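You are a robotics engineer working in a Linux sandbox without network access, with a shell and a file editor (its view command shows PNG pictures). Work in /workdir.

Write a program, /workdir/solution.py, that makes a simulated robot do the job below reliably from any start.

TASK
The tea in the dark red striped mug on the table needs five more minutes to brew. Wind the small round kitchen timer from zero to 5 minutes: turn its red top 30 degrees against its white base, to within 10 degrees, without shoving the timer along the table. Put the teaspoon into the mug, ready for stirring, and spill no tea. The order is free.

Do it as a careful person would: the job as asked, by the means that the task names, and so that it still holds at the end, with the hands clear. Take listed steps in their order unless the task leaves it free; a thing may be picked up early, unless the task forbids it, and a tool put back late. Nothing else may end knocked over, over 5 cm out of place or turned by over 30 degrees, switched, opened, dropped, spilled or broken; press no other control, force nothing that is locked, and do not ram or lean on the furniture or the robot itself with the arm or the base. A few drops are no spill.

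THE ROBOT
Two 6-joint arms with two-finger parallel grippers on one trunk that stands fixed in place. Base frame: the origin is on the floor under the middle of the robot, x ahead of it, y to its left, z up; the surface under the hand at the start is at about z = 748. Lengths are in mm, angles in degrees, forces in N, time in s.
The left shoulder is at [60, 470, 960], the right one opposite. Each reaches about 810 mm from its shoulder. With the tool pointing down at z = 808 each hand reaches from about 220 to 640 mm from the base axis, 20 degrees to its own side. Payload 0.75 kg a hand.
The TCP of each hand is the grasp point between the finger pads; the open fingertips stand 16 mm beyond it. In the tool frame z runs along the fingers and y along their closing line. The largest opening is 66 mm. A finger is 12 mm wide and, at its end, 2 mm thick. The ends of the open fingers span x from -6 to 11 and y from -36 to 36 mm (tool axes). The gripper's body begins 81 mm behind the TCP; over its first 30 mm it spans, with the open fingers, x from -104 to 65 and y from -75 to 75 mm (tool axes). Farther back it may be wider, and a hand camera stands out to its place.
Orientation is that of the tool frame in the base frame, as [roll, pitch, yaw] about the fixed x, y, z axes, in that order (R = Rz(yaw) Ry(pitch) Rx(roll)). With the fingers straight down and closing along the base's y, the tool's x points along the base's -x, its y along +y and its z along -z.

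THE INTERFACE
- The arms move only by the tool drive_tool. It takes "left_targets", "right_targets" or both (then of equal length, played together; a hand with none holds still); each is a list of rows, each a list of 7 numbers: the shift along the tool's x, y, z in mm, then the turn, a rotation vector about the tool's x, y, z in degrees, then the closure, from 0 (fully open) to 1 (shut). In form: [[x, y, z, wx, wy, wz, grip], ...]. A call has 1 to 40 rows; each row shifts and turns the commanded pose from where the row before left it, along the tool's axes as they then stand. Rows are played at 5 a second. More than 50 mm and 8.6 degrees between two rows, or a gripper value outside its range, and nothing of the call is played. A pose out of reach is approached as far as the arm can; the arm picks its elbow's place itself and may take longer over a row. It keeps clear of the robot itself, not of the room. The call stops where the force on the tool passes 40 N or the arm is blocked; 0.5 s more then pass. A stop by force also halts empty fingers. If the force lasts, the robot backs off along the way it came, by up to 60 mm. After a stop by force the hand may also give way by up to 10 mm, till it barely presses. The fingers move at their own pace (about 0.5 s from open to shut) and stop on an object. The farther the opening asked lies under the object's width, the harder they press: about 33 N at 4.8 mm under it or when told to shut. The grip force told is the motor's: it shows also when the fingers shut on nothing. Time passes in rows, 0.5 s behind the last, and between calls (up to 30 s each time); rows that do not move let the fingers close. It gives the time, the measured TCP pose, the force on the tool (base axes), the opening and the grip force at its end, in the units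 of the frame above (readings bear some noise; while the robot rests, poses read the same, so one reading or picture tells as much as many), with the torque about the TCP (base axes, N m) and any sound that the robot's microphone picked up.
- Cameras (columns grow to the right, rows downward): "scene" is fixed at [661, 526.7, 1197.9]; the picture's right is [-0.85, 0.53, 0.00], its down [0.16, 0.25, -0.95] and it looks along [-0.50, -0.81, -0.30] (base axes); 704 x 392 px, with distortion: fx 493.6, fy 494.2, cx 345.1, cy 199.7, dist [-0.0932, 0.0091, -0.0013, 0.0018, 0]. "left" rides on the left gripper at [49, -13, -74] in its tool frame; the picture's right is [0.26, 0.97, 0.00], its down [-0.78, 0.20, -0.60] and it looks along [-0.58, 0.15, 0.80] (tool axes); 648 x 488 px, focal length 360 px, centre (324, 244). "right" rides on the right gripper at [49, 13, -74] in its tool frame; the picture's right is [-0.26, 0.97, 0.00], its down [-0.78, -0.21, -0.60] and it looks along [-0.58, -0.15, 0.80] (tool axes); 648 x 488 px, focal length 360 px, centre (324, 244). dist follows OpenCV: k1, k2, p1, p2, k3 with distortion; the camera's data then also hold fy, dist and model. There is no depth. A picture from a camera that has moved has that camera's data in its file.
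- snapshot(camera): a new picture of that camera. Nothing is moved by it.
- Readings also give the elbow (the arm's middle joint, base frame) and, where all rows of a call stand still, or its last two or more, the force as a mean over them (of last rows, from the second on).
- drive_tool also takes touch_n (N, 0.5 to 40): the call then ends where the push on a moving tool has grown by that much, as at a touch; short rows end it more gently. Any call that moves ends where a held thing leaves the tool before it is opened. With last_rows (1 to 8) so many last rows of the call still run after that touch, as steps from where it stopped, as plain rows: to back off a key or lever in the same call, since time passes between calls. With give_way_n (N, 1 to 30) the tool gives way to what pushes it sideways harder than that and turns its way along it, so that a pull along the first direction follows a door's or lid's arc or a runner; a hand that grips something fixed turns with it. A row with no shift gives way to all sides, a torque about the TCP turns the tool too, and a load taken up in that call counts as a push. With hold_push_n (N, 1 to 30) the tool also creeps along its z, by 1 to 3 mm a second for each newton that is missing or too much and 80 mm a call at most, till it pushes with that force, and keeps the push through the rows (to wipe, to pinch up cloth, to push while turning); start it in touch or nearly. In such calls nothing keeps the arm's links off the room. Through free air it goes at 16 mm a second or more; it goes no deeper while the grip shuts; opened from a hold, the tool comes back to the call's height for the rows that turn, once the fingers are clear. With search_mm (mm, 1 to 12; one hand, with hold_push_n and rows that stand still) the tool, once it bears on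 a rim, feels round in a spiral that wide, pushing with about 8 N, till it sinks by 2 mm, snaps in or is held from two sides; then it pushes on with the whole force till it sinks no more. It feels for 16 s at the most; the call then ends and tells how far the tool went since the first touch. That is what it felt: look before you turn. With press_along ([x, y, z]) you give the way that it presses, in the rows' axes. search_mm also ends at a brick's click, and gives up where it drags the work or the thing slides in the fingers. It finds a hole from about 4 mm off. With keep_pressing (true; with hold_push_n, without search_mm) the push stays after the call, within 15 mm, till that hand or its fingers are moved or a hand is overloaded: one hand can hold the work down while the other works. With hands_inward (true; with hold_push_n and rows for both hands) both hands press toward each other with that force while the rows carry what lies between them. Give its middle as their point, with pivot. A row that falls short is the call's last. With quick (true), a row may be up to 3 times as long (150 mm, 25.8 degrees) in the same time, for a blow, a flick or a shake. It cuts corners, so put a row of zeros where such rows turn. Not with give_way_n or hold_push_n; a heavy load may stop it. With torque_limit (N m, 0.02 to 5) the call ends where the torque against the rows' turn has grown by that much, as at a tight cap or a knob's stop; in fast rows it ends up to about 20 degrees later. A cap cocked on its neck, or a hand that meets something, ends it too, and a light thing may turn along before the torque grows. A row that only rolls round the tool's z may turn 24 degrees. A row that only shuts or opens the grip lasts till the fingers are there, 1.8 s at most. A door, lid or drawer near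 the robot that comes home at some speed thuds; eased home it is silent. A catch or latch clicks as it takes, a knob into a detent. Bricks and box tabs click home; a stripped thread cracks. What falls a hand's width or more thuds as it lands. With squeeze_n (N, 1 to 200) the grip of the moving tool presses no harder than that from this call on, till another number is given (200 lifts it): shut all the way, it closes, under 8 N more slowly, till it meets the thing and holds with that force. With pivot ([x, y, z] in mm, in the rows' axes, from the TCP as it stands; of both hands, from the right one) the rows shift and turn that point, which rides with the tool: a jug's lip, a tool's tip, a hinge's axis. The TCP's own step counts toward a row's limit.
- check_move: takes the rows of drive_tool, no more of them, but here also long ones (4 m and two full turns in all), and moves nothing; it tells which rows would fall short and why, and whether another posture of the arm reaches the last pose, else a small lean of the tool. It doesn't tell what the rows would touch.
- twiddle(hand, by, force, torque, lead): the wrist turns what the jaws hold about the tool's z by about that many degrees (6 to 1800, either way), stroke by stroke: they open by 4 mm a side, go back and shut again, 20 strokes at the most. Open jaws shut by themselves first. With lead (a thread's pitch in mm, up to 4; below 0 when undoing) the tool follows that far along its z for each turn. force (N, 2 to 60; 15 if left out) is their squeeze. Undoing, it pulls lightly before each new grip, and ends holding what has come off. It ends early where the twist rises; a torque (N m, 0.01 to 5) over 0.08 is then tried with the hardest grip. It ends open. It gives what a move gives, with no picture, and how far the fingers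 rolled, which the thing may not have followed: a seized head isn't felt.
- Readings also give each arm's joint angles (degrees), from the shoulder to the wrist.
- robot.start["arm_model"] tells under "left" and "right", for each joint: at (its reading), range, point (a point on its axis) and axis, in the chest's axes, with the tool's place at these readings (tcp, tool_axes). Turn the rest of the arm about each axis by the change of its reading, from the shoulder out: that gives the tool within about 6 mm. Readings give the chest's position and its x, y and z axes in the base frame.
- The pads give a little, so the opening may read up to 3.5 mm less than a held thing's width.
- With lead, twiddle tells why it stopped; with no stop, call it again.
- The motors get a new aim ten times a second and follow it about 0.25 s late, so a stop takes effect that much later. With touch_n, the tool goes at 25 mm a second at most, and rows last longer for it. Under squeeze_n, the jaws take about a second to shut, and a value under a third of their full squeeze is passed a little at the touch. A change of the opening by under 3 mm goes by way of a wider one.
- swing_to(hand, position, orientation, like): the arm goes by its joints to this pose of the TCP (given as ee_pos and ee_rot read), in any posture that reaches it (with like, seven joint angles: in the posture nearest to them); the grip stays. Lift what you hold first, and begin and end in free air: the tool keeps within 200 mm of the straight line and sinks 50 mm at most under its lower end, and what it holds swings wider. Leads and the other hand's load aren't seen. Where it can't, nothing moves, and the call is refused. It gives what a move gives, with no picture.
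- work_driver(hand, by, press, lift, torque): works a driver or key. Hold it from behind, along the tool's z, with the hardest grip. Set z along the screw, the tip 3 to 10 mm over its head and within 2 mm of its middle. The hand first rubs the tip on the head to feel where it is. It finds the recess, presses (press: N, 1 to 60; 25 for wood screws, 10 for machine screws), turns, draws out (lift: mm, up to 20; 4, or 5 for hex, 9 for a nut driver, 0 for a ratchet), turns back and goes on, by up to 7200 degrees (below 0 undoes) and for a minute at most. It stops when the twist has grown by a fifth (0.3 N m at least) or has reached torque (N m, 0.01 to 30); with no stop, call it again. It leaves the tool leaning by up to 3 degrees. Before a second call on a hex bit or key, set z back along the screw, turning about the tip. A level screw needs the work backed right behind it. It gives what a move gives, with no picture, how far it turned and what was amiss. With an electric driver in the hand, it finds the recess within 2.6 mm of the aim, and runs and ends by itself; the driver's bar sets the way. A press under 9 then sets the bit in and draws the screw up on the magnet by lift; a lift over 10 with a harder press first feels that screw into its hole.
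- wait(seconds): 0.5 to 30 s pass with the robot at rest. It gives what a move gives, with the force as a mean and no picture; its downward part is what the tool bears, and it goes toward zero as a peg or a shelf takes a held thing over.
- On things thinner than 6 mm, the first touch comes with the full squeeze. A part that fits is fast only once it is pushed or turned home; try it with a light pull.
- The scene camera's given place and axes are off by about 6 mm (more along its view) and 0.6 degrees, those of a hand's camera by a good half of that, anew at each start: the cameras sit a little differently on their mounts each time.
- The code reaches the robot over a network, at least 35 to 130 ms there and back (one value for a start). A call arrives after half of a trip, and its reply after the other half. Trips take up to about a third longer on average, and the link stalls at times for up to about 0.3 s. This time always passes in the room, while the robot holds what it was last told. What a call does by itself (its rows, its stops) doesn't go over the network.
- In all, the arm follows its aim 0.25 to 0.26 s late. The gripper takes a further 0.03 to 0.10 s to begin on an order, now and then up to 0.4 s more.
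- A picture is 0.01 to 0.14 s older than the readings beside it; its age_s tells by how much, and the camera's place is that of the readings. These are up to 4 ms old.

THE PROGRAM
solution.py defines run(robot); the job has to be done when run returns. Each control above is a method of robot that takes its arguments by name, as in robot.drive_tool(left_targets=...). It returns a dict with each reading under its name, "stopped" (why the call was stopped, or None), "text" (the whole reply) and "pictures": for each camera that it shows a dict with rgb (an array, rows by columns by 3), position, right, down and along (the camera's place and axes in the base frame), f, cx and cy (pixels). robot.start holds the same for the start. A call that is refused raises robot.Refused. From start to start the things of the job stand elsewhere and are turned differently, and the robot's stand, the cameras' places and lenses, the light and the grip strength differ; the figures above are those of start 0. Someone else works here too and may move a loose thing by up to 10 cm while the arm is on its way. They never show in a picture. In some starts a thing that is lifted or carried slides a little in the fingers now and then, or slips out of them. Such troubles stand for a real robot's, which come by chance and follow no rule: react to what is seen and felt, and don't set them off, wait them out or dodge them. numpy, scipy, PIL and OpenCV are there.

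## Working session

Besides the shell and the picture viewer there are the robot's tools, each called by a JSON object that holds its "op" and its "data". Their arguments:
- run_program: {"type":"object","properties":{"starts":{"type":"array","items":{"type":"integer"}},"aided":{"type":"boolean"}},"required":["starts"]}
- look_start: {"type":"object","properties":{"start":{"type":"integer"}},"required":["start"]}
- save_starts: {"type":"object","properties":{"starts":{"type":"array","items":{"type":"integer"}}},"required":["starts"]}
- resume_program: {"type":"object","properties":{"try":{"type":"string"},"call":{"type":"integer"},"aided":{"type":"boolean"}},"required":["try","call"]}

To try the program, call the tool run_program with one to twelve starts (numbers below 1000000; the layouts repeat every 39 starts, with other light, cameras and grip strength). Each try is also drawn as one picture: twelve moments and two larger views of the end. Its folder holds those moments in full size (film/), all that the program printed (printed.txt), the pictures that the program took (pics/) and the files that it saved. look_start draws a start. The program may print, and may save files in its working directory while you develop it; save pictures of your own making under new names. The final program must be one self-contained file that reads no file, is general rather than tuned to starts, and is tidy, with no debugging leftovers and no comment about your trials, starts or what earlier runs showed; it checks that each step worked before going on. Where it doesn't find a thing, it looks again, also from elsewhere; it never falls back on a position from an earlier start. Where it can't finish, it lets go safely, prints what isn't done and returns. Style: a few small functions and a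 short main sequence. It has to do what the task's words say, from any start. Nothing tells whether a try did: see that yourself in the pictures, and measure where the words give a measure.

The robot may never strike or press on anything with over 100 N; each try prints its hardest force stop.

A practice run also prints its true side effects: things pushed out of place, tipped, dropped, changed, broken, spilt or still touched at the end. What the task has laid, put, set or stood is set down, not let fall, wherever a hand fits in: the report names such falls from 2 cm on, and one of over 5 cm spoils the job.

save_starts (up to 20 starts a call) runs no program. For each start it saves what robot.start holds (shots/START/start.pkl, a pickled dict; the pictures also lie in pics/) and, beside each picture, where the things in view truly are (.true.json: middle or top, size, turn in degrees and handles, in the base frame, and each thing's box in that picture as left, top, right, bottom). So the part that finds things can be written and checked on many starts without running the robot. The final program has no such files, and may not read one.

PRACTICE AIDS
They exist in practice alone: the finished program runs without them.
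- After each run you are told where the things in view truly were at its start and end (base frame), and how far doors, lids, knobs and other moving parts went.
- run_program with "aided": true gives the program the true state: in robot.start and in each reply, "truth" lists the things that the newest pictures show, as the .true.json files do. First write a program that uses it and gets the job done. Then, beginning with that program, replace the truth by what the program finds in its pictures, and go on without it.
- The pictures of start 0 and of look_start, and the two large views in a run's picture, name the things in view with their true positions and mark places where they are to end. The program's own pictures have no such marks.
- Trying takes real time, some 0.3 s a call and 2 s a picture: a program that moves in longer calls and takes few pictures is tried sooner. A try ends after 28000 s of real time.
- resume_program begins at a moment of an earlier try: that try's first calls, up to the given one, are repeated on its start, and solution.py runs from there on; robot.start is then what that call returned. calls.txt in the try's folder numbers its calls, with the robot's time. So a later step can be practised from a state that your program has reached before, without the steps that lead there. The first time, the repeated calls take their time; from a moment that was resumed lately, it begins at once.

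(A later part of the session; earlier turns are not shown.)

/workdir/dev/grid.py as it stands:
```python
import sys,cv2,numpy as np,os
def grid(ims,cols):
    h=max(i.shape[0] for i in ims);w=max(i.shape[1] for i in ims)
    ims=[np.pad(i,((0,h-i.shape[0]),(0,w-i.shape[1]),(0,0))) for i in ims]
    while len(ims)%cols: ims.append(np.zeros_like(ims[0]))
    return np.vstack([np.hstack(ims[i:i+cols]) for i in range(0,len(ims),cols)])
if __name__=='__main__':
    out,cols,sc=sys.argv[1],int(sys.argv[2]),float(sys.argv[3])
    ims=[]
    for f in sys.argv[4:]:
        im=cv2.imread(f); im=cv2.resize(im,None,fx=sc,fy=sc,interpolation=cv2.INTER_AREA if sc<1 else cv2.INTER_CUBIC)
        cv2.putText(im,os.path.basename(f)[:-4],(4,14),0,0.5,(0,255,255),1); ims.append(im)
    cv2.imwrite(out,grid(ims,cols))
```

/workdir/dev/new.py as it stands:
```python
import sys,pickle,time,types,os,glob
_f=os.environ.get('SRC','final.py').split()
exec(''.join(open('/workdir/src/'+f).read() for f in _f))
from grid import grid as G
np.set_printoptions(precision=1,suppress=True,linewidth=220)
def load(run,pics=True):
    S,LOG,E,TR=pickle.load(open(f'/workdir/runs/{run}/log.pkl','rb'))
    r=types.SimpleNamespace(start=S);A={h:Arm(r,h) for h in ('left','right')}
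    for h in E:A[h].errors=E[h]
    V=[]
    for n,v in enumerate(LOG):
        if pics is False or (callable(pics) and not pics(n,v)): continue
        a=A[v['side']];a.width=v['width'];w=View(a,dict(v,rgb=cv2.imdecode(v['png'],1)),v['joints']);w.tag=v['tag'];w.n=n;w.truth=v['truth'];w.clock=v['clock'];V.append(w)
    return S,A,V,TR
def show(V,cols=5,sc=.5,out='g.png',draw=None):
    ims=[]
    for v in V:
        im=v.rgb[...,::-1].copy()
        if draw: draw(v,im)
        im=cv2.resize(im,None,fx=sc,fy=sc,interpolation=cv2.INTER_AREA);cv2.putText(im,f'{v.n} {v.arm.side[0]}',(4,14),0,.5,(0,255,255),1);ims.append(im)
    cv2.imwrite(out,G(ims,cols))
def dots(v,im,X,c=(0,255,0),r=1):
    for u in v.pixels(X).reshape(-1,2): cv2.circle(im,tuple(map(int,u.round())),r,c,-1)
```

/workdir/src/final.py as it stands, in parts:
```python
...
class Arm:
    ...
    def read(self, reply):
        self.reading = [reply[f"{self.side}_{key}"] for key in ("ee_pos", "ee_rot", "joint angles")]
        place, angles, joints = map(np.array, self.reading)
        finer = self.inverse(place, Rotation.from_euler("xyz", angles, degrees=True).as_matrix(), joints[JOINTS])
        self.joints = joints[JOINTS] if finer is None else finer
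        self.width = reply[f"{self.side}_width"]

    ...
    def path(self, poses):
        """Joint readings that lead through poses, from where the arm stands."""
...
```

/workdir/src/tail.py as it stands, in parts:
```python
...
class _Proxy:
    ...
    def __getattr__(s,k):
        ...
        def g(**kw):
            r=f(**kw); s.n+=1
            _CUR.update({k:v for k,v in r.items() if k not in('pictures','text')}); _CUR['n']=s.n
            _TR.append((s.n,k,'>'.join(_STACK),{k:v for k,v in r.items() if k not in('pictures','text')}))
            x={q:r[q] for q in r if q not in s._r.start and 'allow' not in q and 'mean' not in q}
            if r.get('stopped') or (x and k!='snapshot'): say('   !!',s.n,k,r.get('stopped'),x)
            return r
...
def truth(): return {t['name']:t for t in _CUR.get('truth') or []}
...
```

{"op": "run_program", "data": {"starts": [39,41,42,50,51,52,53,54,55,56,58], "aided": true}}

```text
start 39: the program ran to its end; ended at 288 s after 154 calls; force stops 0; side effects: none; picture: runs/016_start39/film.png
truly, at the start (base frame, mm): dial middle [319.0, 13.0, 796.0], turned to 0.0 degrees (shut 0.0, open 355.0); teaspoon middle [487.0, -168.0, 752.0], turned -154.0 degrees; red mug middle [428.0, -288.0, 796.0], turned -15.0 degrees; kitchen timer middle [319.0, 13.0, 765.0], turned 115.0 degrees; lid middle [350.0, 263.0, 941.0], turned -90.0 degrees; orange juice bottle middle [350.0, 263.0, 847.0], turned -90.0 degrees
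truly, at the end (base frame, mm): dial middle [319.0, 12.0, 796.0], turned to 29.9 degrees (shut 0.0, open 355.0); teaspoon middle [424.0, -268.0, 815.0], turned -123.0 degrees; red mug middle [428.0, -288.0, 796.0], turned -15.0 degrees; lid middle [350.0, 263.0, 941.0], turned -90.0 degrees; orange juice bottle middle [350.0, 263.0, 847.0], turned -90.0 degrees
truly, parts that move: dial turns from 0 (shut) to 355 (open) degrees: 0 at the start, 0 to 32.1 on the way, 29.9 at the end; bread bin lid turns from 0 (shut) to 78 (open) degrees: -0 at the start, -0 to -0 on the way, -0 at the end; kitchen scale tare button slides from 0 (shut) to 2 (open) mm: -0 at the start, -0 to -0 on the way, -0 at the end
put_spoon_in_mug: stopped in row 9 (right hand): the held thing left the tool; the commanded pose is now the measured one

start 41: the program ran to its end; ended at 295 s after 146 calls; force stops 0; side effects: none; picture: runs/016_start41/film.png
truly, at the start (base frame, mm): dial middle [456.0, -23.0, 796.0], turned to 0.0 degrees (shut 0.0, open 355.0); teaspoon middle [352.0, -337.0, 752.0], turned 75.0 degrees; red mug middle [493.0, -196.0, 796.0], turned -85.0 degrees; kitchen timer middle [456.0, -23.0, 765.0], turned 138.0 degrees; lid middle [300.0, 284.0, 941.0], turned -90.0 degrees; orange juice bottle middle [300.0, 284.0, 847.0], turned -90.0 degrees; satsuma middle [672.0, -340.0, 783.0], turned -8.0 degrees; bread bin lid middle [635.0, 200.0, 864.0], turned to -0.0 degrees (shut 0.0, open 78.0); kitchen scale tare button middle [644.0, -175.0, 767.0], slid to -0.0 (shut 0.0, open 2.0)
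truly, at the end (base frame, mm): dial middle [456.0, -23.0, 796.0], turned to 29.0 degrees (shut 0.0, open 355.0); teaspoon middle [510.0, -182.0, 814.0], turned 168.0 degrees; red mug middle [493.0, -196.0, 796.0], turned -85.0 degrees; lid middle [300.0, 284.0, 941.0], turned -90.0 degrees; orange juice bottle middle [300.0, 284.0, 847.0], turned -90.0 degrees
truly, parts that move: dial turns from 0 (shut) to 355 (open) degrees: 0 at the start, 0 to 31.3 on the way, 29 at the end; bread bin lid turns from 0 (shut) to 78 (open) degrees: -0 at the start, -0 to -0 on the way, -0 at the end; kitchen scale tare button slides from 0 (shut) to 2 (open) mm: -0 at the start, -0 to -0 on the way, -0 at the end
put_spoon_in_mug: the teaspoon is no longer under the hand

start 42: the program ran to its end; ended at 243 s after 120 calls; force stops 0; side effects: none; picture: runs/016_start42/film.png
truly, at the start (base frame, mm): dial middle [556.0, 70.0, 796.0], turned to 0.0 degrees (shut 0.0, open 355.0); teaspoon middle [329.0, -145.0, 752.0], turned -8.0 degrees; red mug middle [534.0, -261.0, 796.0], turned 77.0 degrees; lid middle [350.0, 303.0, 941.0], turned -90.0 degrees; orange juice bottle middle [350.0, 303.0, 847.0], turned -90.0 degrees; kitchen timer middle [556.0, 70.0, 765.0], turned -103.0 degrees
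truly, at the end (base frame, mm): dial middle [556.0, 71.0, 796.0], turned to 26.8 degrees (shut 0.0, open 355.0); teaspoon middle [536.0, -257.0, 815.0], turned -121.0 degrees; red mug middle [534.0, -261.0, 796.0], turned 77.0 degrees; lid middle [350.0, 303.0, 941.0], turned -90.0 degrees; orange juice bottle middle [350.0, 303.0, 847.0], turned -90.0 degrees
truly, parts that move: dial turns from 0 (shut) to 355 (open) degrees: 0 at the start, 0 to 28.9 on the way, 26.8 at the end; bread bin lid turns from 0 (shut) to 78 (open) degrees: -0 at the start, -0 to -0 on the way, -0 at the end; kitchen scale tare button slides from 0 (shut) to 2 (open) mm: -0 at the start, -0 to -0 on the way, -0 at the end

start 50: the program ran to its end; ended at 235 s after 121 calls; force stops 0; side effects: none; picture: runs/016_start50/film.png
truly, at the start (base frame, mm): dial middle [399.0, -43.0, 796.0], turned to 0.0 degrees (shut 0.0, open 355.0); teaspoon middle [286.0, -218.0, 752.0], turned 15.0 degrees; red mug middle [504.0, -157.0, 796.0], turned 83.0 degrees; kitchen timer middle [399.0, -43.0, 765.0], turned -39.0 degrees; orange juice bottle middle [289.0, 330.0, 847.0], turned -90.0 degrees; kitchen scale tare button middle [694.0, -225.0, 767.0], slid to -0.0 (shut 0.0, open 2.0); satsuma middle [722.0, -390.0, 783.0], turned -8.0 degrees
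truly, at the end (base frame, mm): dial middle [400.0, -43.0, 796.0], turned to 30.2 degrees (shut 0.0, open 355.0); teaspoon middle [517.0, -174.0, 812.0], turned -180.0 degrees; red mug middle [504.0, -157.0, 796.0], turned 83.0 degrees
truly, parts that move: dial turns from 0 (shut) to 355 (open) degrees: 0 at the start, 0 to 32.3 on the way, 30.2 at the end; kitchen scale tare button slides from 0 (shut) to 2 (open) mm: -0 at the start, -0 to -0 on the way, -0 at the end; bread bin lid turns from 0 (shut) to 78 (open) degrees: -0 at the start, -0 to -0 on the way, -0 at the end

start 51: the program ran to its end; ended at 259 s after 135 calls; force stops 0; side effects: none; picture: runs/016_start51/film.png
truly, at the start (base frame, mm): dial middle [496.0, 118.0, 796.0], turned to 0.0 degrees (shut 0.0, open 355.0); teaspoon middle [557.0, -163.0, 752.0], turned -38.0 degrees; red mug middle [538.0, -363.0, 796.0], turned -81.0 degrees; lid middle [350.0, 323.0, 941.0], turned -90.0 degrees; orange juice bottle middle [350.0, 323.0, 847.0], turned -90.0 degrees; kitchen timer middle [496.0, 118.0, 765.0], turned 65.0 degrees; satsuma middle [722.0, -290.0, 783.0], turned -8.0 degrees
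truly, at the end (base frame, mm): dial middle [496.0, 118.0, 796.0], turned to 23.5 degrees (shut 0.0, open 355.0); red mug middle [538.0, -363.0, 796.0], turned -81.0 degrees; lid middle [350.0, 323.0, 941.0], turned -90.0 degrees
truly, parts that move: dial turns from 0 (shut) to 355 (open) degrees: 0 at the start, 0 to 30.9 on the way, 23.5 at the end; bread bin lid turns from 0 (shut) to 78 (open) degrees: -0 at the start, -0 to -0 on the way, -0 at the end; kitchen scale tare button slides from 0 (shut) to 2 (open) mm: -0 at the start, -0 to -0 on the way, -0 at the end

start 52: the program ran to its end; ended at 363 s after 196 calls; force stops 1, the hardest at 40 N; side effects: none; picture: runs/016_start52/film.png
truly, at the start (base frame, mm): dial middle [497.0, -41.0, 796.0], turned to 0.0 degrees (shut 0.0, open 355.0); teaspoon middle [326.0, -171.0, 752.0], turned 128.0 degrees; red mug middle [433.0, -323.0, 796.0], turned 34.0 degrees; lid middle [300.0, 246.0, 941.0], turned -90.0 degrees; orange juice bottle middle [300.0, 246.0, 847.0], turned -90.0 degrees
truly, at the end (base frame, mm): dial middle [495.0, -41.0, 796.0], turned to 29.5 degrees (shut 0.0, open 355.0); teaspoon middle [409.0, -311.0, 817.0], turned -74.0 degrees; red mug middle [433.0, -323.0, 796.0], turned 34.0 degrees; lid middle [300.0, 246.0, 941.0], turned -90.0 degrees; orange juice bottle middle [300.0, 246.0, 847.0], turned -90.0 degrees
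truly, parts that move: dial turns from 0 (shut) to 355 (open) degrees: 0 at the start, 0 to 31.6 on the way, 29.5 at the end; bread bin lid turns from 0 (shut) to 78 (open) degrees: -0 at the start, -0 to -0 on the way, -0 at the end; kitchen scale tare button slides from 0 (shut) to 2 (open) mm: -0 at the start, -0 to -0 on the way, -0 at the end
put_spoon_in_mug: stopped in row 1 (right hand): the force on the tool passed its limit at 40 N (the readings are from after the stop); the commanded pose is now the measured one
put_spoon_in_mug: stopped in row 10 (right hand): the held thing left the tool; the commanded pose is now the measured one

start 53: the program ran to its end; ended at 253 s after 132 calls; force stops 0; side effects: none; picture: runs/016_start53/film.png
truly, at the start (base frame, mm): dial middle [326.0, 9.0, 796.0], turned to 0.0 degrees (shut 0.0, open 355.0); teaspoon middle [386.0, -249.0, 752.0], turned 38.0 degrees; red mug middle [539.0, -130.0, 796.0], turned 98.0 degrees; kitchen timer middle [326.0, 9.0, 765.0], turned -61.0 degrees; lid middle [350.0, 329.0, 941.0], turned -90.0 degrees; orange juice bottle middle [350.0, 329.0, 847.0], turned -90.0 degrees; bread bin lid middle [685.0, 250.0, 864.0], turned to -0.0 degrees (shut 0.0, open 78.0)
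truly, at the end (base frame, mm): dial middle [326.0, 9.0, 796.0], turned to 30.1 degrees (shut 0.0, open 355.0); teaspoon middle [558.0, -149.0, 813.0], turned 173.0 degrees; red mug middle [539.0, -130.0, 796.0], turned 98.0 degrees; lid middle [350.0, 329.0, 941.0], turned -90.0 degrees; orange juice bottle middle [350.0, 329.0, 847.0], turned -90.0 degrees
truly, parts that move: dial turns from 0 (shut) to 355 (open) degrees: 0 at the start, 0 to 32.2 on the way, 30.1 at the end; bread bin lid turns from 0 (shut) to 78 (open) degrees: -0 at the start, -0 to -0 on the way, -0 at the end; kitchen scale tare button slides from 0 (shut) to 2 (open) mm: -0 at the start, -0 to -0 on the way, -0 at the end

start 54: the program ran to its end; ended at 221 s after 120 calls; force stops 0; side effects: none; picture: runs/016_start54/film.png
truly, at the start (base frame, mm): dial middle [382.0, 122.0, 796.0], turned to 0.0 degrees (shut 0.0, open 355.0); teaspoon middle [394.0, -174.0, 752.0], turned -128.0 degrees; red mug middle [529.0, -86.0, 796.0], turned -101.0 degrees; kitchen timer middle [382.0, 122.0, 765.0], turned -2.0 degrees; lid middle [341.0, 430.0, 941.0], turned -90.0 degrees; orange juice bottle middle [341.0, 430.0, 847.0], turned -90.0 degrees; bread bin lid middle [634.0, 250.0, 864.0], turned to -0.0 degrees (shut 0.0, open 78.0)
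truly, at the end (base frame, mm): dial middle [382.0, 122.0, 796.0], turned to 29.3 degrees (shut 0.0, open 355.0); teaspoon middle [551.0, -71.0, 814.0], turned -178.0 degrees; red mug middle [529.0, -86.0, 796.0], turned -101.0 degrees; lid middle [341.0, 430.0, 941.0], turned -90.0 degrees; orange juice bottle middle [341.0, 430.0, 847.0], turned -90.0 degrees
truly, parts that move: dial turns from 0 (shut) to 355 (open) degrees: 0 at the start, 0 to 31.2 on the way, 29.3 at the end; bread bin lid turns from 0 (shut) to 78 (open) degrees: -0 at the start, -0 to -0 on the way, -0 at the end; kitchen scale tare button slides from 0 (shut) to 2 (open) mm: -0 at the start, -0 to -0 on the way, -0 at the end

start 55: the program ran to its end; ended at 297 s after 157 calls; force stops 0; side effects: none; picture: runs/016_start55/film.png
truly, at the start (base frame, mm): dial middle [444.0, 26.0, 796.0], turned to 0.0 degrees (shut 0.0, open 355.0); teaspoon middle [390.0, -104.0, 752.0], turned -137.0 degrees; red mug middle [490.0, -290.0, 796.0], turned 133.0 degrees; kitchen timer middle [444.0, 26.0, 765.0], turned -113.0 degrees; lid middle [300.0, 340.0, 941.0], turned -90.0 degrees; orange juice bottle middle [300.0, 340.0, 847.0], turned -90.0 degrees; bread bin lid middle [635.0, 200.0, 864.0], turned to -0.0 degrees (shut 0.0, open 78.0)
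truly, at the end (base frame, mm): dial middle [443.0, 26.0, 796.0], turned to 29.2 degrees (shut 0.0, open 355.0); teaspoon middle [509.0, -289.0, 812.0], turned -122.0 degrees; red mug middle [490.0, -290.0, 796.0], turned 133.0 degrees; lid middle [300.0, 340.0, 941.0], turned -90.0 degrees; orange juice bottle middle [300.0, 340.0, 847.0], turned -90.0 degrees
truly, parts that move: dial turns from 0 (shut) to 355 (open) degrees: 0 at the start, 0 to 31.4 on the way, 29.2 at the end; bread bin lid turns from 0 (shut) to 78 (open) degrees: -0 at the start, -0 to -0 on the way, -0 at the end; kitchen scale tare button slides from 0 (shut) to 2 (open) mm: -0 at the start, -0 to -0 on the way, -0 at the end
put_spoon_in_mug: the teaspoon is no longer under the hand

start 56: the program ran to its end; ended at 305 s after 169 calls; force stops 0; side effects: none; picture: runs/016_start56/film.png
truly, at the start (base frame, mm): dial middle [338.0, 130.0, 796.0], turned to 0.0 degrees (shut 0.0, open 355.0); teaspoon middle [378.0, -229.0, 752.0], turned 66.0 degrees; red mug middle [523.0, -5.0, 796.0], turned 20.0 degrees; kitchen timer middle [338.0, 130.0, 765.0], turned 108.0 degrees; lid middle [304.0, 430.0, 941.0], turned -90.0 degrees; orange juice bottle middle [304.0, 430.0, 847.0], turned -90.0 degrees; bread bin lid middle [685.0, 250.0, 864.0], turned to -0.0 degrees (shut 0.0, open 78.0)
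truly, at the end (base frame, mm): dial middle [338.0, 130.0, 796.0], turned to 28.9 degrees (shut 0.0, open 355.0); teaspoon middle [507.0, 7.0, 814.0], turned -79.0 degrees; red mug middle [523.0, -5.0, 796.0], turned 20.0 degrees; lid middle [304.0, 430.0, 941.0], turned -90.0 degrees; orange juice bottle middle [304.0, 430.0, 847.0], turned -90.0 degrees
truly, parts that move: dial turns from 0 (shut) to 355 (open) degrees: 0 at the start, 0 to 30.9 on the way, 28.9 at the end; bread bin lid turns from 0 (shut) to 78 (open) degrees: -0 at the start, -0 to -0 on the way, -0 at the end; kitchen scale tare button slides from 0 (shut) to 2 (open) mm: -0 at the start, -0 to -0 on the way, -0 at the end
put_spoon_in_mug: the teaspoon did not come up with the hand

start 58: the program ran to its end; ended at 290 s after 145 calls; force stops 0; side effects: none; picture: runs/016_start58/film.png
truly, at the start (base frame, mm): dial middle [356.0, 46.0, 796.0], turned to 0.0 degrees (shut 0.0, open 355.0); teaspoon middle [359.0, -304.0, 752.0], turned -33.0 degrees; red mug middle [581.0, -212.0, 796.0], turned 70.0 degrees; kitchen timer middle [356.0, 46.0, 765.0], turned -177.0 degrees; lid middle [350.0, 326.0, 941.0], turned -90.0 degrees; satsuma middle [722.0, -340.0, 783.0], turned -8.0 degrees; orange juice bottle middle [350.0, 326.0, 847.0], turned -90.0 degrees; kitchen scale tare button middle [694.0, -175.0, 767.0], slid to -0.0 (shut 0.0, open 2.0); apple middle [788.0, -378.0, 788.0], turned 86.0 degrees; fruit bowl middle [770.0, -340.0, 772.0], turned 90.0 degrees
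truly, at the end (base frame, mm): dial middle [356.0, 47.0, 796.0], turned to 28.9 degrees (shut 0.0, open 355.0); teaspoon middle [579.0, -212.0, 813.0], turned -111.0 degrees; red mug middle [581.0, -212.0, 796.0], turned 70.0 degrees; lid middle [350.0, 326.0, 941.0], turned -90.0 degrees; orange juice bottle middle [350.0, 326.0, 847.0], turned -90.0 degrees
truly, parts that move: dial turns from 0 (shut) to 355 (open) degrees: 0 at the start, 0 to 31 on the way, 28.9 at the end; kitchen scale tare button slides from 0 (shut) to 2 (open) mm: -0 at the start, -0 to -0 on the way, -0 at the end; bread bin lid turns from 0 (shut) to 78 (open) degrees: -0 at the start, -0 to -0 on the way, -0 at the end
put_spoon_in_mug: the teaspoon is no longer under the hand
```

```bash
cd /workdir/dev; cp ../src/final.py final_016.py; python3 sm.py 016; tail -22 ../runs/016_start51/log.txt | cut -c1-140
```

```text
016_start39 spoon .51/.52 foll .73/.74 mug .32/.33 tim .92 slant (0,0,0) (0,0,0) h 60 w (8.7, 8.8) drift [-4  4  4  4] F31 stay ('0.29', '0.5') str 0.59 raise 1
016_start41 spoon .63/.70 foll .00/.77 mug .43/.45 tim .94 slant (0,-4,0) (0,-4,0) h -10 w (8.4, 8.6) drift [-11  -2   2   2] F36 stay ('0.40', '1.8') str 0.62 raise 2
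016_start42 spoon .49 foll .60/.75 mug .41/.71 tim .93 slant (0,-4,0) h 60 w (8.5, 8.8) drift [-2  3  2  5] F33 stay ('0.40', '1.0') str 0.46 raise 0
016_start50 spoon .52 foll .56/.64 mug .34/.63 tim .00 slant (0,-4,0) h 0 w (8.6, 8.6) drift [-5 -2  3 -3] F32 stay ('0.30', '0.3') str 0.75 raise 0
016_start51 spoon .68 foll .52/.69 mug .33/.63 tim .99 slant (0,-4,0) h 50 w (8.9, 8.9) drift [-2 -3  2 -1] F30 stay ('0.32', '0.5') str 0.57 raise 0
016_start52 spoon .38/.41 foll .55/.58 mug .24/.24 tim .94 slant (0,-4,0) (0,-4,0) (0,-4,0) h 110 w (8.5, 9.2) drift [-4  3 11  8] F36 stay ('0.22', '0.8') str 0.59 raise 2
016_start53 spoon .64 foll .69/.78 mug .26/.56 tim .96 slant (0,-4,-4) h -10 w (9.0, 9.0) drift [2 4 4 3] F31 stay ('0.27', '1.3') str 0.40 raise 0
016_start54 spoon .35 foll .60/.64 mug .31/.42 tim .00 slant (0,-4,0) h 0 w (8.5, 8.6) drift [-3 -2 -1  2] F31 stay ('0.29', '1.7') str 0.33 raise 0
016_start55 spoon .15/.42 foll .00/.78 mug .33/.33 tim .94 slant (0,4,0) (0,-4,0) h 60 w (8.7, 8.7) drift [ 4  3 -7  1] F33 stay ('0.33', '0.6') str 0.63 raise 2
016_start56 spoon .11/.44 foll .71/.71 mug .35/.35 tim .98 slant (0,-4,0) (0,-4,0) h 100 w (8.8, 8.9) drift [ -1  -5   7 177] F37 stay ('0.43', '0.2') str 0.32 raise 1
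016_start58 spoon .35/.38 foll .00/.58 mug .40/.41 tim .93 slant (0,-4,0) (0,-4,0) h 70 w (8.9, 9.0) drift [ 3 -1 -3  1] F31 stay ('0.40', '0.5') str 0.40 raise 2
      spot 27 timer 0.99 [501.4 112.  750.    5.6]
  find l [6] {} -> (v27,[501.4 112.  750.    5.6]) #92 v27 t199.9
  plan_grip l [501.4 112.  750.    5.6] -> (-39.04,0) #92 v27 t199.9
   outline_timer v28 [501.9 110.4 750.    5.6] -> [499.1 113.2 754.1   0. ] #95 v28 t204.7
  read_scale l [501.4 112.  750.    5.6] -39.04 0 -> ([499.1 113.2 754.1   0. ],-20.84,None) #95 v28 t204.7
   outline_timer v29 [499.1 113.2 754.1   0. ] -> [499.3 113.1 753.9   0. ] #98 v29 t208.2
   outline_timer v30 [499.3 113.1 753.9   0. ] -> [499.4 113.2 753.7   0. ] #101 v30 t210.9
   outline_timer v31 [499.4 113.2 753.7   0. ] -> [499.5 113.4 754.2   0. ] #105 v31 t214.8
  grip_top l [499.1 113.2 754.1   0. ] -23.29 0 -> [499.5 113.4 754.2   0. ] #106 v31 t216.3
  turn_top l [499.5 113.4 754.2   0. ] 31.50 -> None #109 v31 t222.9
   outline_timer v32 [498.3 112.8 754.2   0. ] -> [498.8 113.  753.9   0. ] #111 v32 t224.9
  read_scale l [499.5 113.4 754.2   0. ] -39.04 0 -> ([498.8 113.  753.9   0. ],3.76,None) #111 v32 t224.9
   outline_timer v33 [498.8 113.  753.9   0. ] -> [499.1 112.7 753.6   0. ] #114 v33 t228.6
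   outline_timer v34 [499.1 112.7 753.6   0. ] -> [499.  113.  753.8   0. ] #117 v34 t231.3
   outline_timer v35 [499.  113.  753.8   0. ] -> [499.  112.9 753.6   0. ] #121 v35 t235.0
  grip_top l [498.8 113.  753.9   0. ] -40.99 0 -> [499.  112.9 753.6   0. ] #122 v35 t236.3
  turn_top l [499.  112.9 753.6   0. ] -3.90 -> None #125 v35 t243.0
   outline_timer v36 [498.7 113.5 753.6   0. ] -> [498.8 113.  753.8   0. ] #127 v36 t244.9
  read_scale l [499.  112.9 753.6   0. ] -39.04 0 -> ([498.8 113.  753.8   0. ],8.51,None) #127 v36 t244.9
 keep_trying <function wind_timer at 0x7f00 (l,r) {} {} -> True #127 v36 t244.9
  withdraw l r -> None #135 v36 t259.3
 keep_trying <function _trace.<locals>.g at (l,r) -> True #135 v36 t259.3
```

```bash
cd /workdir/dev; cat tq.py; for s in 52 56 39; do echo == $s; grep -B3 -A6 -E '!!|did not come' ../runs/016_start$s/log.txt | grep -v -E 'spot|score' | cut -c1-130; done
```

```text
from new import *
np.set_printoptions(precision=2,formatter={'float':lambda x:f'{x:6.1f}'})
S,A,V,TR=load(sys.argv[1],False);a=A[sys.argv[2]];lo,hi=int(sys.argv[3]),int(sys.argv[4]);q0=a.joints
for n,k,tag,r in TR:
    if k=='snapshot':continue
    a.read(r);p,R=a.pose();F=np.array(r[a.side+'_wrist_force'])
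    t={t['name']:t for t in r.get('truth',[])}.get('teaspoon')
    if lo<=n<=hi: print(n,k[:5],r['clock'],p+R@PINCH,'dq',(a.joints-q0).clip(-9,9)[[1,2,4]],'F',turn([0,0,-bearing(p-a.shoulder)])@F,a.width,t and (t['centre'],t['yaw'],t['tilt']))
    q0=a.joints
== 52
   follow_spoon r [ 308.9 -125.7  750.   127.7] -> [ 308.4 -126.   750.   127.8] #59 v23 t118.0
   follow_spoon r [ 308.4 -126.   750.   127.8] -> [ 310.3 -124.6  749.6  126.6] #63 v24 t123.4
   !! 64 drive_tool stopped in row 1 (right hand): the force on the tool passed its limit at 40 N (the readings are from after the
  pick_up_spoon RAISED Trouble('stopped in row 1 (right hand): the force on the tool passed its limit at 40 N (the readings are fr
   !! 65 wait None {'stops so far': '1, the hardest at 40 N'}
   !! 66 swing_to None {'stops so far': '1, the hardest at 40 N'}
   !! 67 drive_tool None {'stops so far': '1, the hardest at 40 N'}
   !! 68 wait None {'stops so far': '1, the hardest at 40 N'}
   !! 69 swing_to None {'stops so far': '1, the hardest at 40 N'}
   !! 70 drive_tool None {'stops so far': '1, the hardest at 40 N'}
   !! 71 drive_tool None {'stops so far': '1, the hardest at 40 N'}
   !! 72 drive_tool None {'stops so far': '1, the hardest at 40 N'}
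   !! 73 drive_tool None {'stops so far': '1, the hardest at 40 N'}
   !! 74 drive_tool None {'stops so far': '1, the hardest at 40 N'}
   !! 75 drive_tool None {'stops so far': '1, the hardest at 40 N'}
   lay_back r -> None #75 v24 t145.3
   !! 76 swing_to None {'stops so far': '1, the hardest at 40 N'}
   !! 77 drive_tool None {'stops so far': '1, the hardest at 40 N'}
   !! 78 drive_tool None {'stops so far': '1, the hardest at 40 N'}
   !! 79 drive_tool None {'stops so far': '1, the hardest at 40 N'}
   !! 80 drive_tool None {'stops so far': '1, the hardest at 40 N'}
  withdraw l r -> None #80 v24 t155.5
   !! 81 drive_tool None {'stops so far': '1, the hardest at 40 N'}
  find r [6] {} -> (v25,[ 429.4 -323.1  749.6    0.5]) #82 v25 t159.1
   !! 83 drive_tool None {'stops so far': '1, the hardest at 40 N'}
   side_view l [ 429.4 -323.1  749.6    0.5] -> v26 #84 v26 t165.9
   !! 85 drive_tool None {'stops so far': '1, the hardest at 40 N'}
   !! 86 drive_tool None {'stops so far': '1, the hardest at 40 N'}
   find r [6] {} -> (v27,[ 429.3 -323.   749.6    2.1]) #87 v27 t174.4
  sight_mug l r {} -> (v27,<function sight_mug.<locals>.m) #87 v27 t174.4
   !! 88 drive_tool None {'stops so far': '1, the hardest at 40 N'}
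  find r [6] {} -> (v28,[ 308.7 -130.6  749.6  127.6]) #89 v28 t177.6
  mug_pose v27 -> [ 429.3 -323.   749.6   36. ] #89 v28 t177.6
   plan_pinch r [ 308.7 -130.6  749.6  127.6] A -> (0,-4,0) #89 v28 t177.6
   !! 90 drive_tool None {'stops so far': '1, the hardest at 40 N'}
   !! 91 drive_tool None {'stops so far': '1, the hardest at 40 N'}
   !! 92 drive_tool None {'stops so far': '1, the hardest at 40 N'}
   follow_spoon r [ 308.7 -130.6  749.6  127.6] -> [ 311.7 -128.4  749.6  126.5] #93 v29 t186.0
   !! 94 drive_tool None {'stops so far': '1, the hardest at 40 N'}
   follow_spoon r [ 311.7 -128.4  749.6  126.5] -> [ 313.1 -127.4  749.6  125.6] #95 v30 t187.8
   !! 96 drive_tool None {'stops so far': '1, the hardest at 40 N'}
   follow_spoon r [ 313.1 -127.4  749.6  125.6] -> [ 313.5 -127.1  749.6  125.5] #97 v31 t189.3
   !! 98 drive_tool None {'stops so far': '1, the hardest at 40 N'}
   follow_spoon r [ 313.5 -127.1  749.6  125.5] -> [ 313.9 -126.8  749.6  125.3] #99 v32 t190.6
   !! 100 drive_tool None {'stops so far': '1, the hardest at 40 N'}
   !! 101 drive_tool None {'stops so far': '1, the hardest at 40 N'}
   !! 102 drive_tool None {'stops so far': '1, the hardest at 40 N'}
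   follow_spoon r [ 313.9 -126.8  749.6  125.3] -> [ 314.  -126.7  749.5  125.1] #103 v33 t195.9
   !! 104 drive_tool None {'stops so far': '1, the hardest at 40 N'}
   !! 105 swing_to None {'stops so far': '1, the hardest at 40 N'}
   !! 106 drive_tool None {'stops so far': '1, the hardest at 40 N'}
   !! 107 drive_tool stopped in row 10 (right hand): the held thing left the tool; the commanded pose is now the measured one {'st
  pick_up_spoon RAISED Trouble('stopped in row 10 (right hand): the held thing left the tool; the commanded pose is now the measur
   !! 108 wait None {'stops so far': '1, the hardest at 40 N'}
   !! 109 swing_to None {'stops so far': '1, the hardest at 40 N'}
   !! 110 drive_tool None {'stops so far': '1, the hardest at 40 N'}
   !! 111 wait None {'stops so far': '1, the hardest at 40 N'}
   !! 112 swing_to None {'stops so far': '1, the hardest at 40 N'}
   !! 113 drive_tool None {'stops so far': '1, the hardest at 40 N'}
   !! 114 drive_tool None {'stops so far': '1, the hardest at 40 N'}
   !! 115 drive_tool None {'stops so far': '1, the hardest at 40 N'}
  withdraw l r -> None #115 v33 t215.6
   !! 116 drive_tool None {'stops so far': '1, the hardest at 40 N'}
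  find r [6] {} -> (v34,[ 429.3 -323.1  749.5    2.4]) #117 v34 t219.1
   !! 118 drive_tool None {'stops so far': '1, the hardest at 40 N'}
   side_view l [ 429.3 -323.1  749.5    2.4] -> v35 #119 v35 t225.9
   !! 120 drive_tool None {'stops so far': '1, the hardest at 40 N'}
   !! 121 drive_tool None {'stops so far': '1, the hardest at 40 N'}
   find r [6] {} -> (v36,[ 429.2 -323.1  749.5    1.8]) #122 v36 t234.5
  sight_mug l r {} -> (v36,<function sight_mug.<locals>.m) #122 v36 t234.5
   !! 123 drive_tool None {'stops so far': '1, the hardest at 40 N'}
  find r [6] {} -> (v37,[ 331.5 -154.8  749.5  135.5]) #124 v37 t237.7
  mug_pose v36 -> [ 429.2 -323.1  749.5   36. ] #124 v37 t237.7
   plan_pinch r [ 331.5 -154.8  749.5  135.5] A -> (0,-4,0) #124 v37 t237.7
   !! 125 drive_tool None {'stops so far': '1, the hardest at 40 N'}
   !! 126 drive_tool None {'stops so far': '1, the hardest at 40 N'}
   !! 127 drive_tool None {'stops so far': '1, the hardest at 40 N'}
   follow_spoon r [ 331.5 -154.8  749.5  135.5] -> [ 331.4 -154.8  749.5  136.1] #128 v38 t245.7
   !! 129 drive_tool None {'stops so far': '1, the hardest at 40 N'}
   follow_spoon r [ 331.4 -154.8  749.5  136.1] -> [ 333.5 -152.7  749.5  135.3] #130 v39 t247.6
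   !! 131 drive_tool None {'stops so far': '1, the hardest at 40 N'}
   follow_spoon r [ 333.5 -152.7  749.5  135.3] -> [ 334.1 -152.1  749.5  134.3] #132 v40 t249.1
   !! 133 drive_tool None {'stops so far': '1, the hardest at 40 N'}
   follow_spoon r [ 334.1 -152.1  749.5  134.3] -> [ 333.7 -152.6  749.5  135.5] #134 v41 t250.3
   !! 135 drive_tool None {'stops so far': '1, the hardest at 40 N'}
   !! 136 drive_tool None {'stops so far': '1, the hardest at 40 N'}
   !! 137 drive_tool None {'stops so far': '1, the hardest at 40 N'}
   follow_spoon r [ 333.7 -152.6  749.5  135.5] -> [ 334.9 -151.3  749.8  134. ] #138 v42 t255.7
   !! 139 drive_tool None {'stops so far': '1, the hardest at 40 N'}
   !! 140 swing_to None {'stops so far': '1, the hardest at 40 N'}
   !! 141 drive_tool None {'stops so far': '1, the hardest at 40 N'}
   !! 142 drive_tool None {'stops so far': '1, the hardest at 40 N'}
  pick_up_spoon r [ 331.5 -154.8  749.5  135.5] A -> [116.3   0.   18.4] #142 v42 t262.3
  mug_pose v36 -> [ 429.3 -323.1  749.8   36. ] #142 v42 t262.3
  plan_lean r [ 429.3 -323.1  749.8   36. ] [116.3   0.   18.4] A -> 110 #142 v42 t262.3
   !! 143 drive_tool None {'stops so far': '1, the hardest at 40 N'}
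   !! 144 drive_tool None {'stops so far': '1, the hardest at 40 N'}
   !! 145 drive_tool None {'stops so far': '1, the hardest at 40 N'}
  side_view l [ 429.3 -323.1  749.5    2.4] -> v43 #146 v43 t278.7
      stay 0.22 [ 441.7 -333.1  750.    -1.7] d=0.8
   !! 147 drive_tool None {'stops so far': '1, the hardest at 40 N'}
   !! 148 drive_tool None {'stops so far': '1, the hardest at 40 N'}
   !! 149 drive_tool None {'stops so far': '1, the hardest at 40 N'}
   !! 150 drive_tool None {'stops so far': '1, the hardest at 40 N'}
   !! 151 drive_tool None {'stops so far': '1, the hardest at 40 N'}
  stand_spoon r [ 429.3 -323.1  749.8   36. ] [116.3   0.   18.4] 110 -> None #151 v43 t287.6
   !! 152 wait None {'stops so far': '1, the hardest at 40 N'}
   !! 153 swing_to None {'stops so far': '1, the hardest at 40 N'}
   !! 154 drive_tool None {'stops so far': '1, the hardest at 40 N'}
   !! 155 wait None {'stops so far': '1, the hardest at 40 N'}
   !! 156 swing_to None {'stops so far': '1, the hardest at 40 N'}
   !! 157 drive_tool None {'stops so far': '1, the hardest at 40 N'}
   !! 158 drive_tool None {'stops so far': '1, the hardest at 40 N'}
  withdraw l r -> None #158 v43 t306.1
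   !! 159 drive_tool None {'stops so far': '1, the hardest at 40 N'}
  find r [6] {} -> (v44,[ 429.3 -323.2  749.8    3.3]) #160 v44 t309.7
   mug_pose v44 -> [ 429.3 -323.2  749.8   36. ] #160 v44 t309.7
  streak v44 -> 0.59 #160 v44 t309.7
 keep_trying <function put_spoon_in_mug at  (l,r) {} -> True #160 v44 t309.7
   !! 161 wait None {'stops so far': '1, the hardest at 40 N'}
   !! 162 swing_to None {'stops so far': '1, the hardest at 40 N'}
   !! 163 drive_tool None {'stops so far': '1, the hardest at 40 N'}
   !! 164 wait None {'stops so far': '1, the hardest at 40 N'}
   !! 165 swing_to None {'stops so far': '1, the hardest at 40 N'}
   !! 166 drive_tool None {'stops so far': '1, the hardest at 40 N'}
   !! 167 drive_tool None {'stops so far': '1, the hardest at 40 N'}
  withdraw l r -> None #167 v44 t320.0
 keep_trying <function _trace.<locals>.g at (l,r) -> True #167 v44 t320.0
   !! 168 drive_tool None {'stops so far': '1, the hardest at 40 N'}
  find r [6] {} -> (v45,[500.4 -29.8 749.8   1.3]) #169 v45 t325.4
  plan_grip r [500.4 -29.8 749.8   1.3] -> (44.99,12) #169 v45 t325.4
   !! 170 drive_tool None {'stops so far': '1, the hardest at 40 N'}
   !! 171 drive_tool None {'stops so far': '1, the hardest at 40 N'}
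   outline_timer v46 [502.9 -28.1 749.8   1.3] -> [501.6 -30.2 752.    0. ] #172 v46 t329.4
  read_scale r [500.4 -29.8 749.8   1.3] 44.99 12 -> ([501.6 -30.2 752.    0. ],28.54,None) #172 v46 t329.4
   !! 173 drive_tool None {'stops so far': '1, the hardest at 40 N'}
   !! 174 drive_tool None {'stops so far': '1, the hardest at 40 N'}
   outline_timer v47 [501.6 -30.2 752.    0. ] -> [501.5 -30.  752.3   0. ] #175 v47 t332.7
   !! 176 drive_tool None {'stops so far': '1, the hardest at 40 N'}
   !! 177 drive_tool None {'stops so far': '1, the hardest at 40 N'}
   outline_timer v48 [501.5 -30.  752.3   0. ] -> [501.8 -30.3 751.9   0. ] #178 v48 t335.1
   !! 179 drive_tool None {'stops so far': '1, the hardest at 40 N'}
   !! 180 drive_tool None {'stops so far': '1, the hardest at 40 N'}
   !! 181 drive_tool None {'stops so far': '1, the hardest at 40 N'}
   outline_timer v49 [501.8 -30.3 751.9   0. ] -> [501.6 -30.2 752.2   0. ] #182 v49 t338.9
   !! 183 drive_tool None {'stops so far': '1, the hardest at 40 N'}
  grip_top r [501.6 -30.2 752.    0. ] 60.74 12 -> [501.6 -30.2 752.2   0. ] #183 v49 t340.4
   !! 184 drive_tool None {'stops so far': '1, the hardest at 40 N'}
   !! 185 drive_tool None {'stops so far': '1, the hardest at 40 N'}
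   !! 186 drive_tool None {'stops so far': '1, the hardest at 40 N'}
  turn_top r [501.6 -30.2 752.2   0. ] 31.50 -> None #186 v49 t346.9
   !! 187 drive_tool None {'stops so far': '1, the hardest at 40 N'}
   outline_timer v50 [499.2 -29.9 752.2   0. ] -> [500.2 -30.1 751.6   0. ] #188 v50 t348.5
  read_scale r [501.6 -30.2 752.2   0. ] 44.99 12 -> ([500.2 -30.1 751.6   0. ],-1.25,None) #188 v50 t348.5
 keep_trying <function wind_timer at 0x7fad (l,r) {} {} -> True #188 v50 t348.5
   !! 189 wait None {'stops so far': '1, the hardest at 40 N'}
   !! 190 swing_to None {'stops so far': '1, the hardest at 40 N'}
   !! 191 drive_tool None {'stops so far': '1, the hardest at 40 N'}
   !! 192 wait None {'stops so far': '1, the hardest at 40 N'}
   !! 193 swing_to None {'stops so far': '1, the hardest at 40 N'}
   !! 194 drive_tool None {'stops so far': '1, the hardest at 40 N'}
   !! 195 drive_tool None {'stops so far': '1, the hardest at 40 N'}
   !! 196 drive_tool None {'stops so far': '1, the hardest at 40 N'}
  withdraw l r -> None #196 v50 t362.7
 keep_trying <function _trace.<locals>.g at (l,r) -> True #196 v50 t362.7
== 56
   follow_spoon r [ 399.3 -198.8  750.    63.6] -> [ 399.4 -198.8  750.    63.6] #59 v23 t120.6
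   follow_spoon r [ 399.4 -198.8  750.    63.6] -> [ 399.8 -199.   751.8   63.3] #63 v24 t126.0
  pick_up_spoon RAISED Trouble('the teaspoon did not come up with the hand')
   !! 69 swing_to stopped (right hand): the held thing left the tool; the commanded pose is now the measured one {'stopped (right 
  withdraw l r -> None #75 v24 t146.5
  find r [6] {} -> (v25,[513.3 -21.8 751.8   1.5]) #77 v25 t151.9
   side_view l [513.3 -21.8 751.8   1.5] -> v26 #79 v26 t156.1
== 39
   follow_spoon r [ 448.6 -174.5  750.   207.2] -> [ 448.6 -174.5  750.   207.1] #59 v23 t119.7
   follow_spoon r [ 448.6 -174.5  750.   207.1] -> [ 448.9 -175.1  746.   207. ] #62 v24 t123.4
   !! 66 drive_tool stopped in row 9 (right hand): the held thing left the tool; the commanded pose is now the measured one {'stop
  pick_up_spoon RAISED Trouble('stopped in row 9 (right hand): the held thing left the tool; the commanded pose is now the measure
  withdraw l r -> None #75 v24 t144.8
  find r [6] {} -> (v25,[ 416.1 -272.7  746.     0.1]) #77 v25 t148.6
   side_view l [ 416.1 -272.7  746.     0.1] -> v26 #79 v26 t155.1
```

```bash
cd /workdir/dev; sed -i "s/'mean' not in q}/'mean' not in q and 'stop' not in q}/" ../src/tail.py; python3 tq.py 016_start52 right 56 70;  python3 tq.py 016_start52 right 98 107; python3 tq.py 016_start52 right 135 142; echo; python3 tq.py 016_start56 right 60 69
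```

```text
56 drive 116.7 [ 363.7 -195.2  778.3] dq [   2.7    0.8   -3.8] F [   4.1   -0.5    6.5] 28.0 ([326.0, -171.0, 752.0], 128.0, 0)
58 drive 118.0 [ 362.8 -194.8  763.7] dq [   2.0    0.2   -1.9] F [   4.6   -1.0    6.2] 28.0 ([326.0, -171.0, 752.0], 128.0, 0)
60 drive 119.8 [ 362.2 -195.4  754.7] dq [   1.2    0.2   -1.3] F [   2.9    0.4    6.8] 28.0 ([326.0, -171.0, 752.0], 128.0, 0)
61 drive 121.6 [ 362.8 -195.6  749.9] dq [   0.6    0.0   -0.8] F [   5.3   -0.0   17.5] 27.7 ([326.0, -171.0, 752.0], 128.0, 0)
62 drive 123.4 [ 362.7 -195.5  749.9] dq [  -0.0    0.0   -0.0] F [   1.4    0.9   10.3] 27.7 ([326.0, -171.0, 752.0], 128.0, 0)
64 drive 124.4 [ 362.6 -195.3  749.8] dq [  -0.0    0.1   -0.2] F [  -0.9   -0.1    0.4] 9.1 ([326.0, -171.0, 753.0], 127.0, 1)
65 wait 125.4 [ 362.9 -195.6  749.8] dq [   0.0   -0.0    0.0] F [   3.6   -0.3   -1.0] 9.2 ([326.0, -171.0, 752.0], 127.0, 0)
66 swing 126.2 [ 362.8 -195.6  749.7] dq [  -0.0    0.0   -0.0] F [   3.9   -1.0   -0.3] 9.2 ([326.0, -171.0, 752.0], 127.0, 0)
67 drive 127.9 [ 362.8 -195.6  749.7] dq [   0.0    0.0    0.0] F [   3.2   -0.0   -0.3] 9.2 ([326.0, -171.0, 752.0], 127.0, 0)
68 wait 129.0 [ 362.7 -195.7  749.7] dq [  -0.0    0.0   -0.0] F [   3.6   -1.8   -0.3] 9.2 ([326.0, -171.0, 752.0], 127.0, 0)
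69 swing 129.8 [ 362.8 -195.7  749.9] dq [  -0.0   -0.0    0.0] F [  -0.3   -0.5    7.4] 9.2 ([326.0, -171.0, 752.0], 127.0, 0)
70 drive 133.7 [ 361.3 -195.5  986.7] dq [  -9.0   -9.0    9.0] F [  -1.1    0.9   -9.1] 8.9 ([327.0, -170.0, 988.0], 127.0, 0)
98 drive 190.6 [ 364.4 -198.5  763.3] dq [   2.1    0.0   -2.0] F [   2.2    1.0    5.1] 27.6 ([329.0, -173.0, 752.0], 127.0, 0)
100 drive 192.4 [ 364.0 -200.2  753.6] dq [   1.2    0.2   -1.3] F [   1.0    1.0    5.9] 27.6 ([329.0, -173.0, 752.0], 127.0, 0)
101 drive 194.2 [ 364.5 -199.6  749.9] dq [   0.5    0.0   -0.7] F [   1.2    1.2   13.8] 27.1 ([329.0, -173.0, 752.0], 127.0, 0)
102 drive 195.9 [ 364.5 -199.7  749.9] dq [  -0.0    0.0   -0.0] F [   1.2    0.9    9.6] 27.2 ([329.0, -173.0, 752.0], 127.0, 0)
104 drive 198.2 [ 365.1 -199.4  749.9] dq [   0.0   -0.1   -0.1] F [  -1.9    0.7    8.6] 9.1 ([329.0, -173.0, 752.0], 126.0, 0)
105 swing 198.9 [ 365.1 -199.4  749.9] dq [   0.0    0.0    0.0] F [  -1.0    0.2    8.9] 9.1 ([329.0, -173.0, 752.0], 126.0, 0)
106 drive 200.5 [ 363.6 -200.6  762.3] dq [  -1.7   -0.2    2.4] F [   0.3   -1.0   -9.5] 9.1 ([328.0, -174.0, 765.0], 125.0, 1)
107 drive 203.3 [ 364.6 -200.3  882.6] dq [  -9.0   -5.9    9.0] F [  -0.8   -0.1    1.0] 0.2 ([356.0, -194.0, 752.0], 134.0, 0)
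135 drive 252.2 [ 394.9 -215.2  753.6] dq [   1.3    0.1   -1.1] F [   3.3    1.3    6.3] 28.4 ([356.0, -194.0, 752.0], 134.0, 0)
136 drive 254.0 [ 395.8 -215.9  750.2] dq [   0.4    0.0   -0.6] F [  -0.5    1.4   14.6] 27.4 ([356.0, -194.0, 752.0], 134.0, 0)
137 drive 255.7 [ 395.7 -215.9  750.2] dq [  -0.0    0.0    0.0] F [   0.1    0.8   11.4] 27.4 ([356.0, -194.0, 752.0], 134.0, 0)
139 drive 257.4 [ 395.7 -215.9  750.2] dq [  -0.0    0.0   -0.0] F [  -2.1    0.8   11.0] 8.7 ([355.0, -194.0, 752.0], 134.0, 0)
140 swing 258.2 [ 395.7 -215.9  750.2] dq [   0.0   -0.0    0.0] F [  -1.8    0.7    8.9] 8.7 ([355.0, -194.0, 752.0], 134.0, 0)
141 drive 259.8 [ 393.4 -216.9  761.8] dq [  -1.5   -0.1    2.3] F [  -2.1   -0.1  -10.7] 8.7 ([354.0, -195.0, 759.0], 132.0, 6)
142 drive 262.3 [ 394.7 -216.5  883.3] dq [  -9.0   -6.1    9.0] F [  -1.6    0.3  -10.5] 8.7 ([356.0, -195.0, 880.0], 133.0, 6)

60 drive 122.5 [ 359.8 -277.8  756.5] dq [   1.2    0.0   -1.5] F [   3.4   -0.7    6.3] 28.2 ([378.0, -229.0, 752.0], 66.0, 0)
61 drive 124.2 [ 359.9 -277.6  752.1] dq [   0.7    0.1   -0.9] F [   0.8   -2.3   15.1] 28.2 ([378.0, -229.0, 752.0], 66.0, 0)
62 drive 126.0 [ 359.9 -277.6  752.1] dq [   0.0    0.0    0.0] F [  -0.0   -1.2   14.7] 28.2 ([378.0, -229.0, 752.0], 66.0, 0)
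64 drive 127.7 [ 360.0 -277.6  752.2] dq [  -0.0   -0.0    0.0] F [  -1.7   -2.2   13.9] 8.8 ([378.0, -229.0, 752.0], 65.0, 0)
65 swing 128.4 [ 360.1 -277.7  752.2] dq [   0.0   -0.0    0.0] F [  -2.3   -0.5    8.4] 8.8 ([378.0, -229.0, 752.0], 65.0, 0)
66 drive 130.0 [ 360.0 -278.5  766.2] dq [  -2.2   -0.3    2.7] F [   1.8   -0.4  -10.0] 8.8 ([378.0, -230.0, 766.0], 65.0, 1)
67 drive 132.6 [ 359.2 -278.1  885.6] dq [  -9.0   -6.2    9.0] F [  -1.0    0.3  -11.5] 0.0 ([309.0, -348.0, 771.0], -100.0, 167)
68 wait 133.6 [ 359.5 -277.8  886.7] dq [  -0.2   -0.0   -0.0] F [   2.3   -0.8   -8.0] 0.0 ([306.0, -353.0, 753.0], -102.0, 177)
69 swing 134.4 [ 359.5 -277.5  887.1] dq [  -0.0   -0.1    0.1] F [  -1.6    0.1   -1.1] 0.0 ([306.0, -353.0, 753.0], -102.0, 177)
```

```bash
cd /workdir/dev; cat > tn.py <<'E'
from new import *
import re
D=[]
for d in sorted(glob.glob('/workdir/runs/01[23]_*')+glob.glob('/workdir/runs/01[6-9]_*')+glob.glob('/workdir/runs/02*')):
    if not os.path.exists(d+'/log.txt'): continue
    L=open(d+'/log.txt').read()
    R={int(m[2]):(np.array(m[0].split(),float),float(m[1])) for m in re.findall(r'read_scale .*-> \(\[(.*?)\],(\S+?),.* v(\d+) ',L)}
    S,A,V,TR=load(os.path.basename(d),lambda n,v:n in R)
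    for v in V:
        if 'kitchen timer' not in v.truth: continue
        t,dial=v.truth['kitchen timer'],v.truth['dial']
        if not D: print(dial)
        D.append((d[14:],v,R[v.n][0],R[v.n][1],t['yaw']-90,dial))
pickle.dump([(n,v.rgb,v.place,v.axes,v.focal,v.centre,v.maps['red'].astype(np.float16),v.maps['seen']>0,*x) for n,v,*x in D],open('scale.pkl','wb'));print(len(D))
E
python3 tn.py
```

```text
{'name': 'dial', 'centre': [314.0, 33.0, 796.0], 'moves': 'turns', 'axis': [0.0, 0.0, -1.0], 'pivot': [314.0, 33.0, 787.0], 'now': 0.0, 'shut_open': [0.0, 355.0]}
45
```

```bash
cd /workdir; cat > solution.py <<'E'
import numpy as np
def run(robot):
    w=1-28/66;P=dict(hold_push_n=3,press_along=[-.07,0,1])
    for name,kw,gs in [('plain',{},[1]*4),('sq',dict(squeeze_n=30),[1]*4),('ramp',{},[.65,.72,.79,.84,.88,.92,1,1])]*4:
        r=robot.drive_tool(right_targets=[[0]*6+[g] for g in gs],**P,**kw)
        print(name,bool(r['stopped']),r['right_width'],r['right_grasp_force'],r['right_wrist_force'][2],end=' | ')
        r=robot.drive_tool(right_targets=[[0]*6+[w]],squeeze_n=200)
        r=robot.drive_tool(right_targets=[[0]*6+[w]]*6,**P)
E
```

```text
(no output)
```

{"op": "resume_program", "data": {"try": "016_start52", "call": 63, "aided": true}}

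```text
start 52: the program ran to its end; ended at 178 s after 36 calls; force stops 3, the hardest at 43 N; side effects: none; picture: runs/017_start52/film.png
truly, at the start (base frame, mm): dial middle [497.0, -41.0, 796.0], turned to 0.0 degrees (shut 0.0, open 355.0); teaspoon middle [326.0, -171.0, 752.0], turned 128.0 degrees; red mug middle [433.0, -323.0, 796.0], turned 34.0 degrees; lid middle [300.0, 246.0, 941.0], turned -90.0 degrees; orange juice bottle middle [300.0, 246.0, 847.0], turned -90.0 degrees
truly, at the end (base frame, mm): dial middle [497.0, -41.0, 796.0], turned to 0.0 degrees (shut 0.0, open 355.0); teaspoon middle [326.0, -169.0, 752.0], turned 126.0 degrees; red mug middle [433.0, -323.0, 796.0], turned 34.0 degrees; kitchen timer middle [497.0, -41.0, 765.0], turned -123.0 degrees; lid middle [300.0, 246.0, 941.0], turned -90.0 degrees; orange juice bottle middle [300.0, 246.0, 847.0], turned -90.0 degrees; satsuma middle [672.0, -340.0, 783.0], turned -8.0 degrees; fruit bowl middle [720.0, -340.0, 772.0], turned 90.0 degrees; apple middle [744.0, -302.0, 788.0], turned 33.0 degrees; apple middle [738.0, -378.0, 788.0], turned 86.0 degrees
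truly, parts that move: dial turns from 0 (shut) to 355 (open) degrees: 0 at the start, 0 to 0 on the way, 0 at the end; bread bin lid turns from 0 (shut) to 78 (open) degrees: -0 at the start, -0 to -0 on the way, -0 at the end
plain True 9.1 23.2 0.0 | sq False 9.1 24.3 10.7 | ramp False 8.9 23.6 10.2 | plain False 8.9 24.0 11.0 | sq True 22.2 4.2 -2.0 | ramp False 9.0 24.2 8.4 | plain True 9.0 24.1 -1.4 | sq False 9.1 23.5 10.3 | ramp False 8.9 23.3 9.9 | plain False 9.0 23.2 9.7 | sq False 9.0 23.8 11.4 | ramp False 9.0 24.0 7.5 |
```

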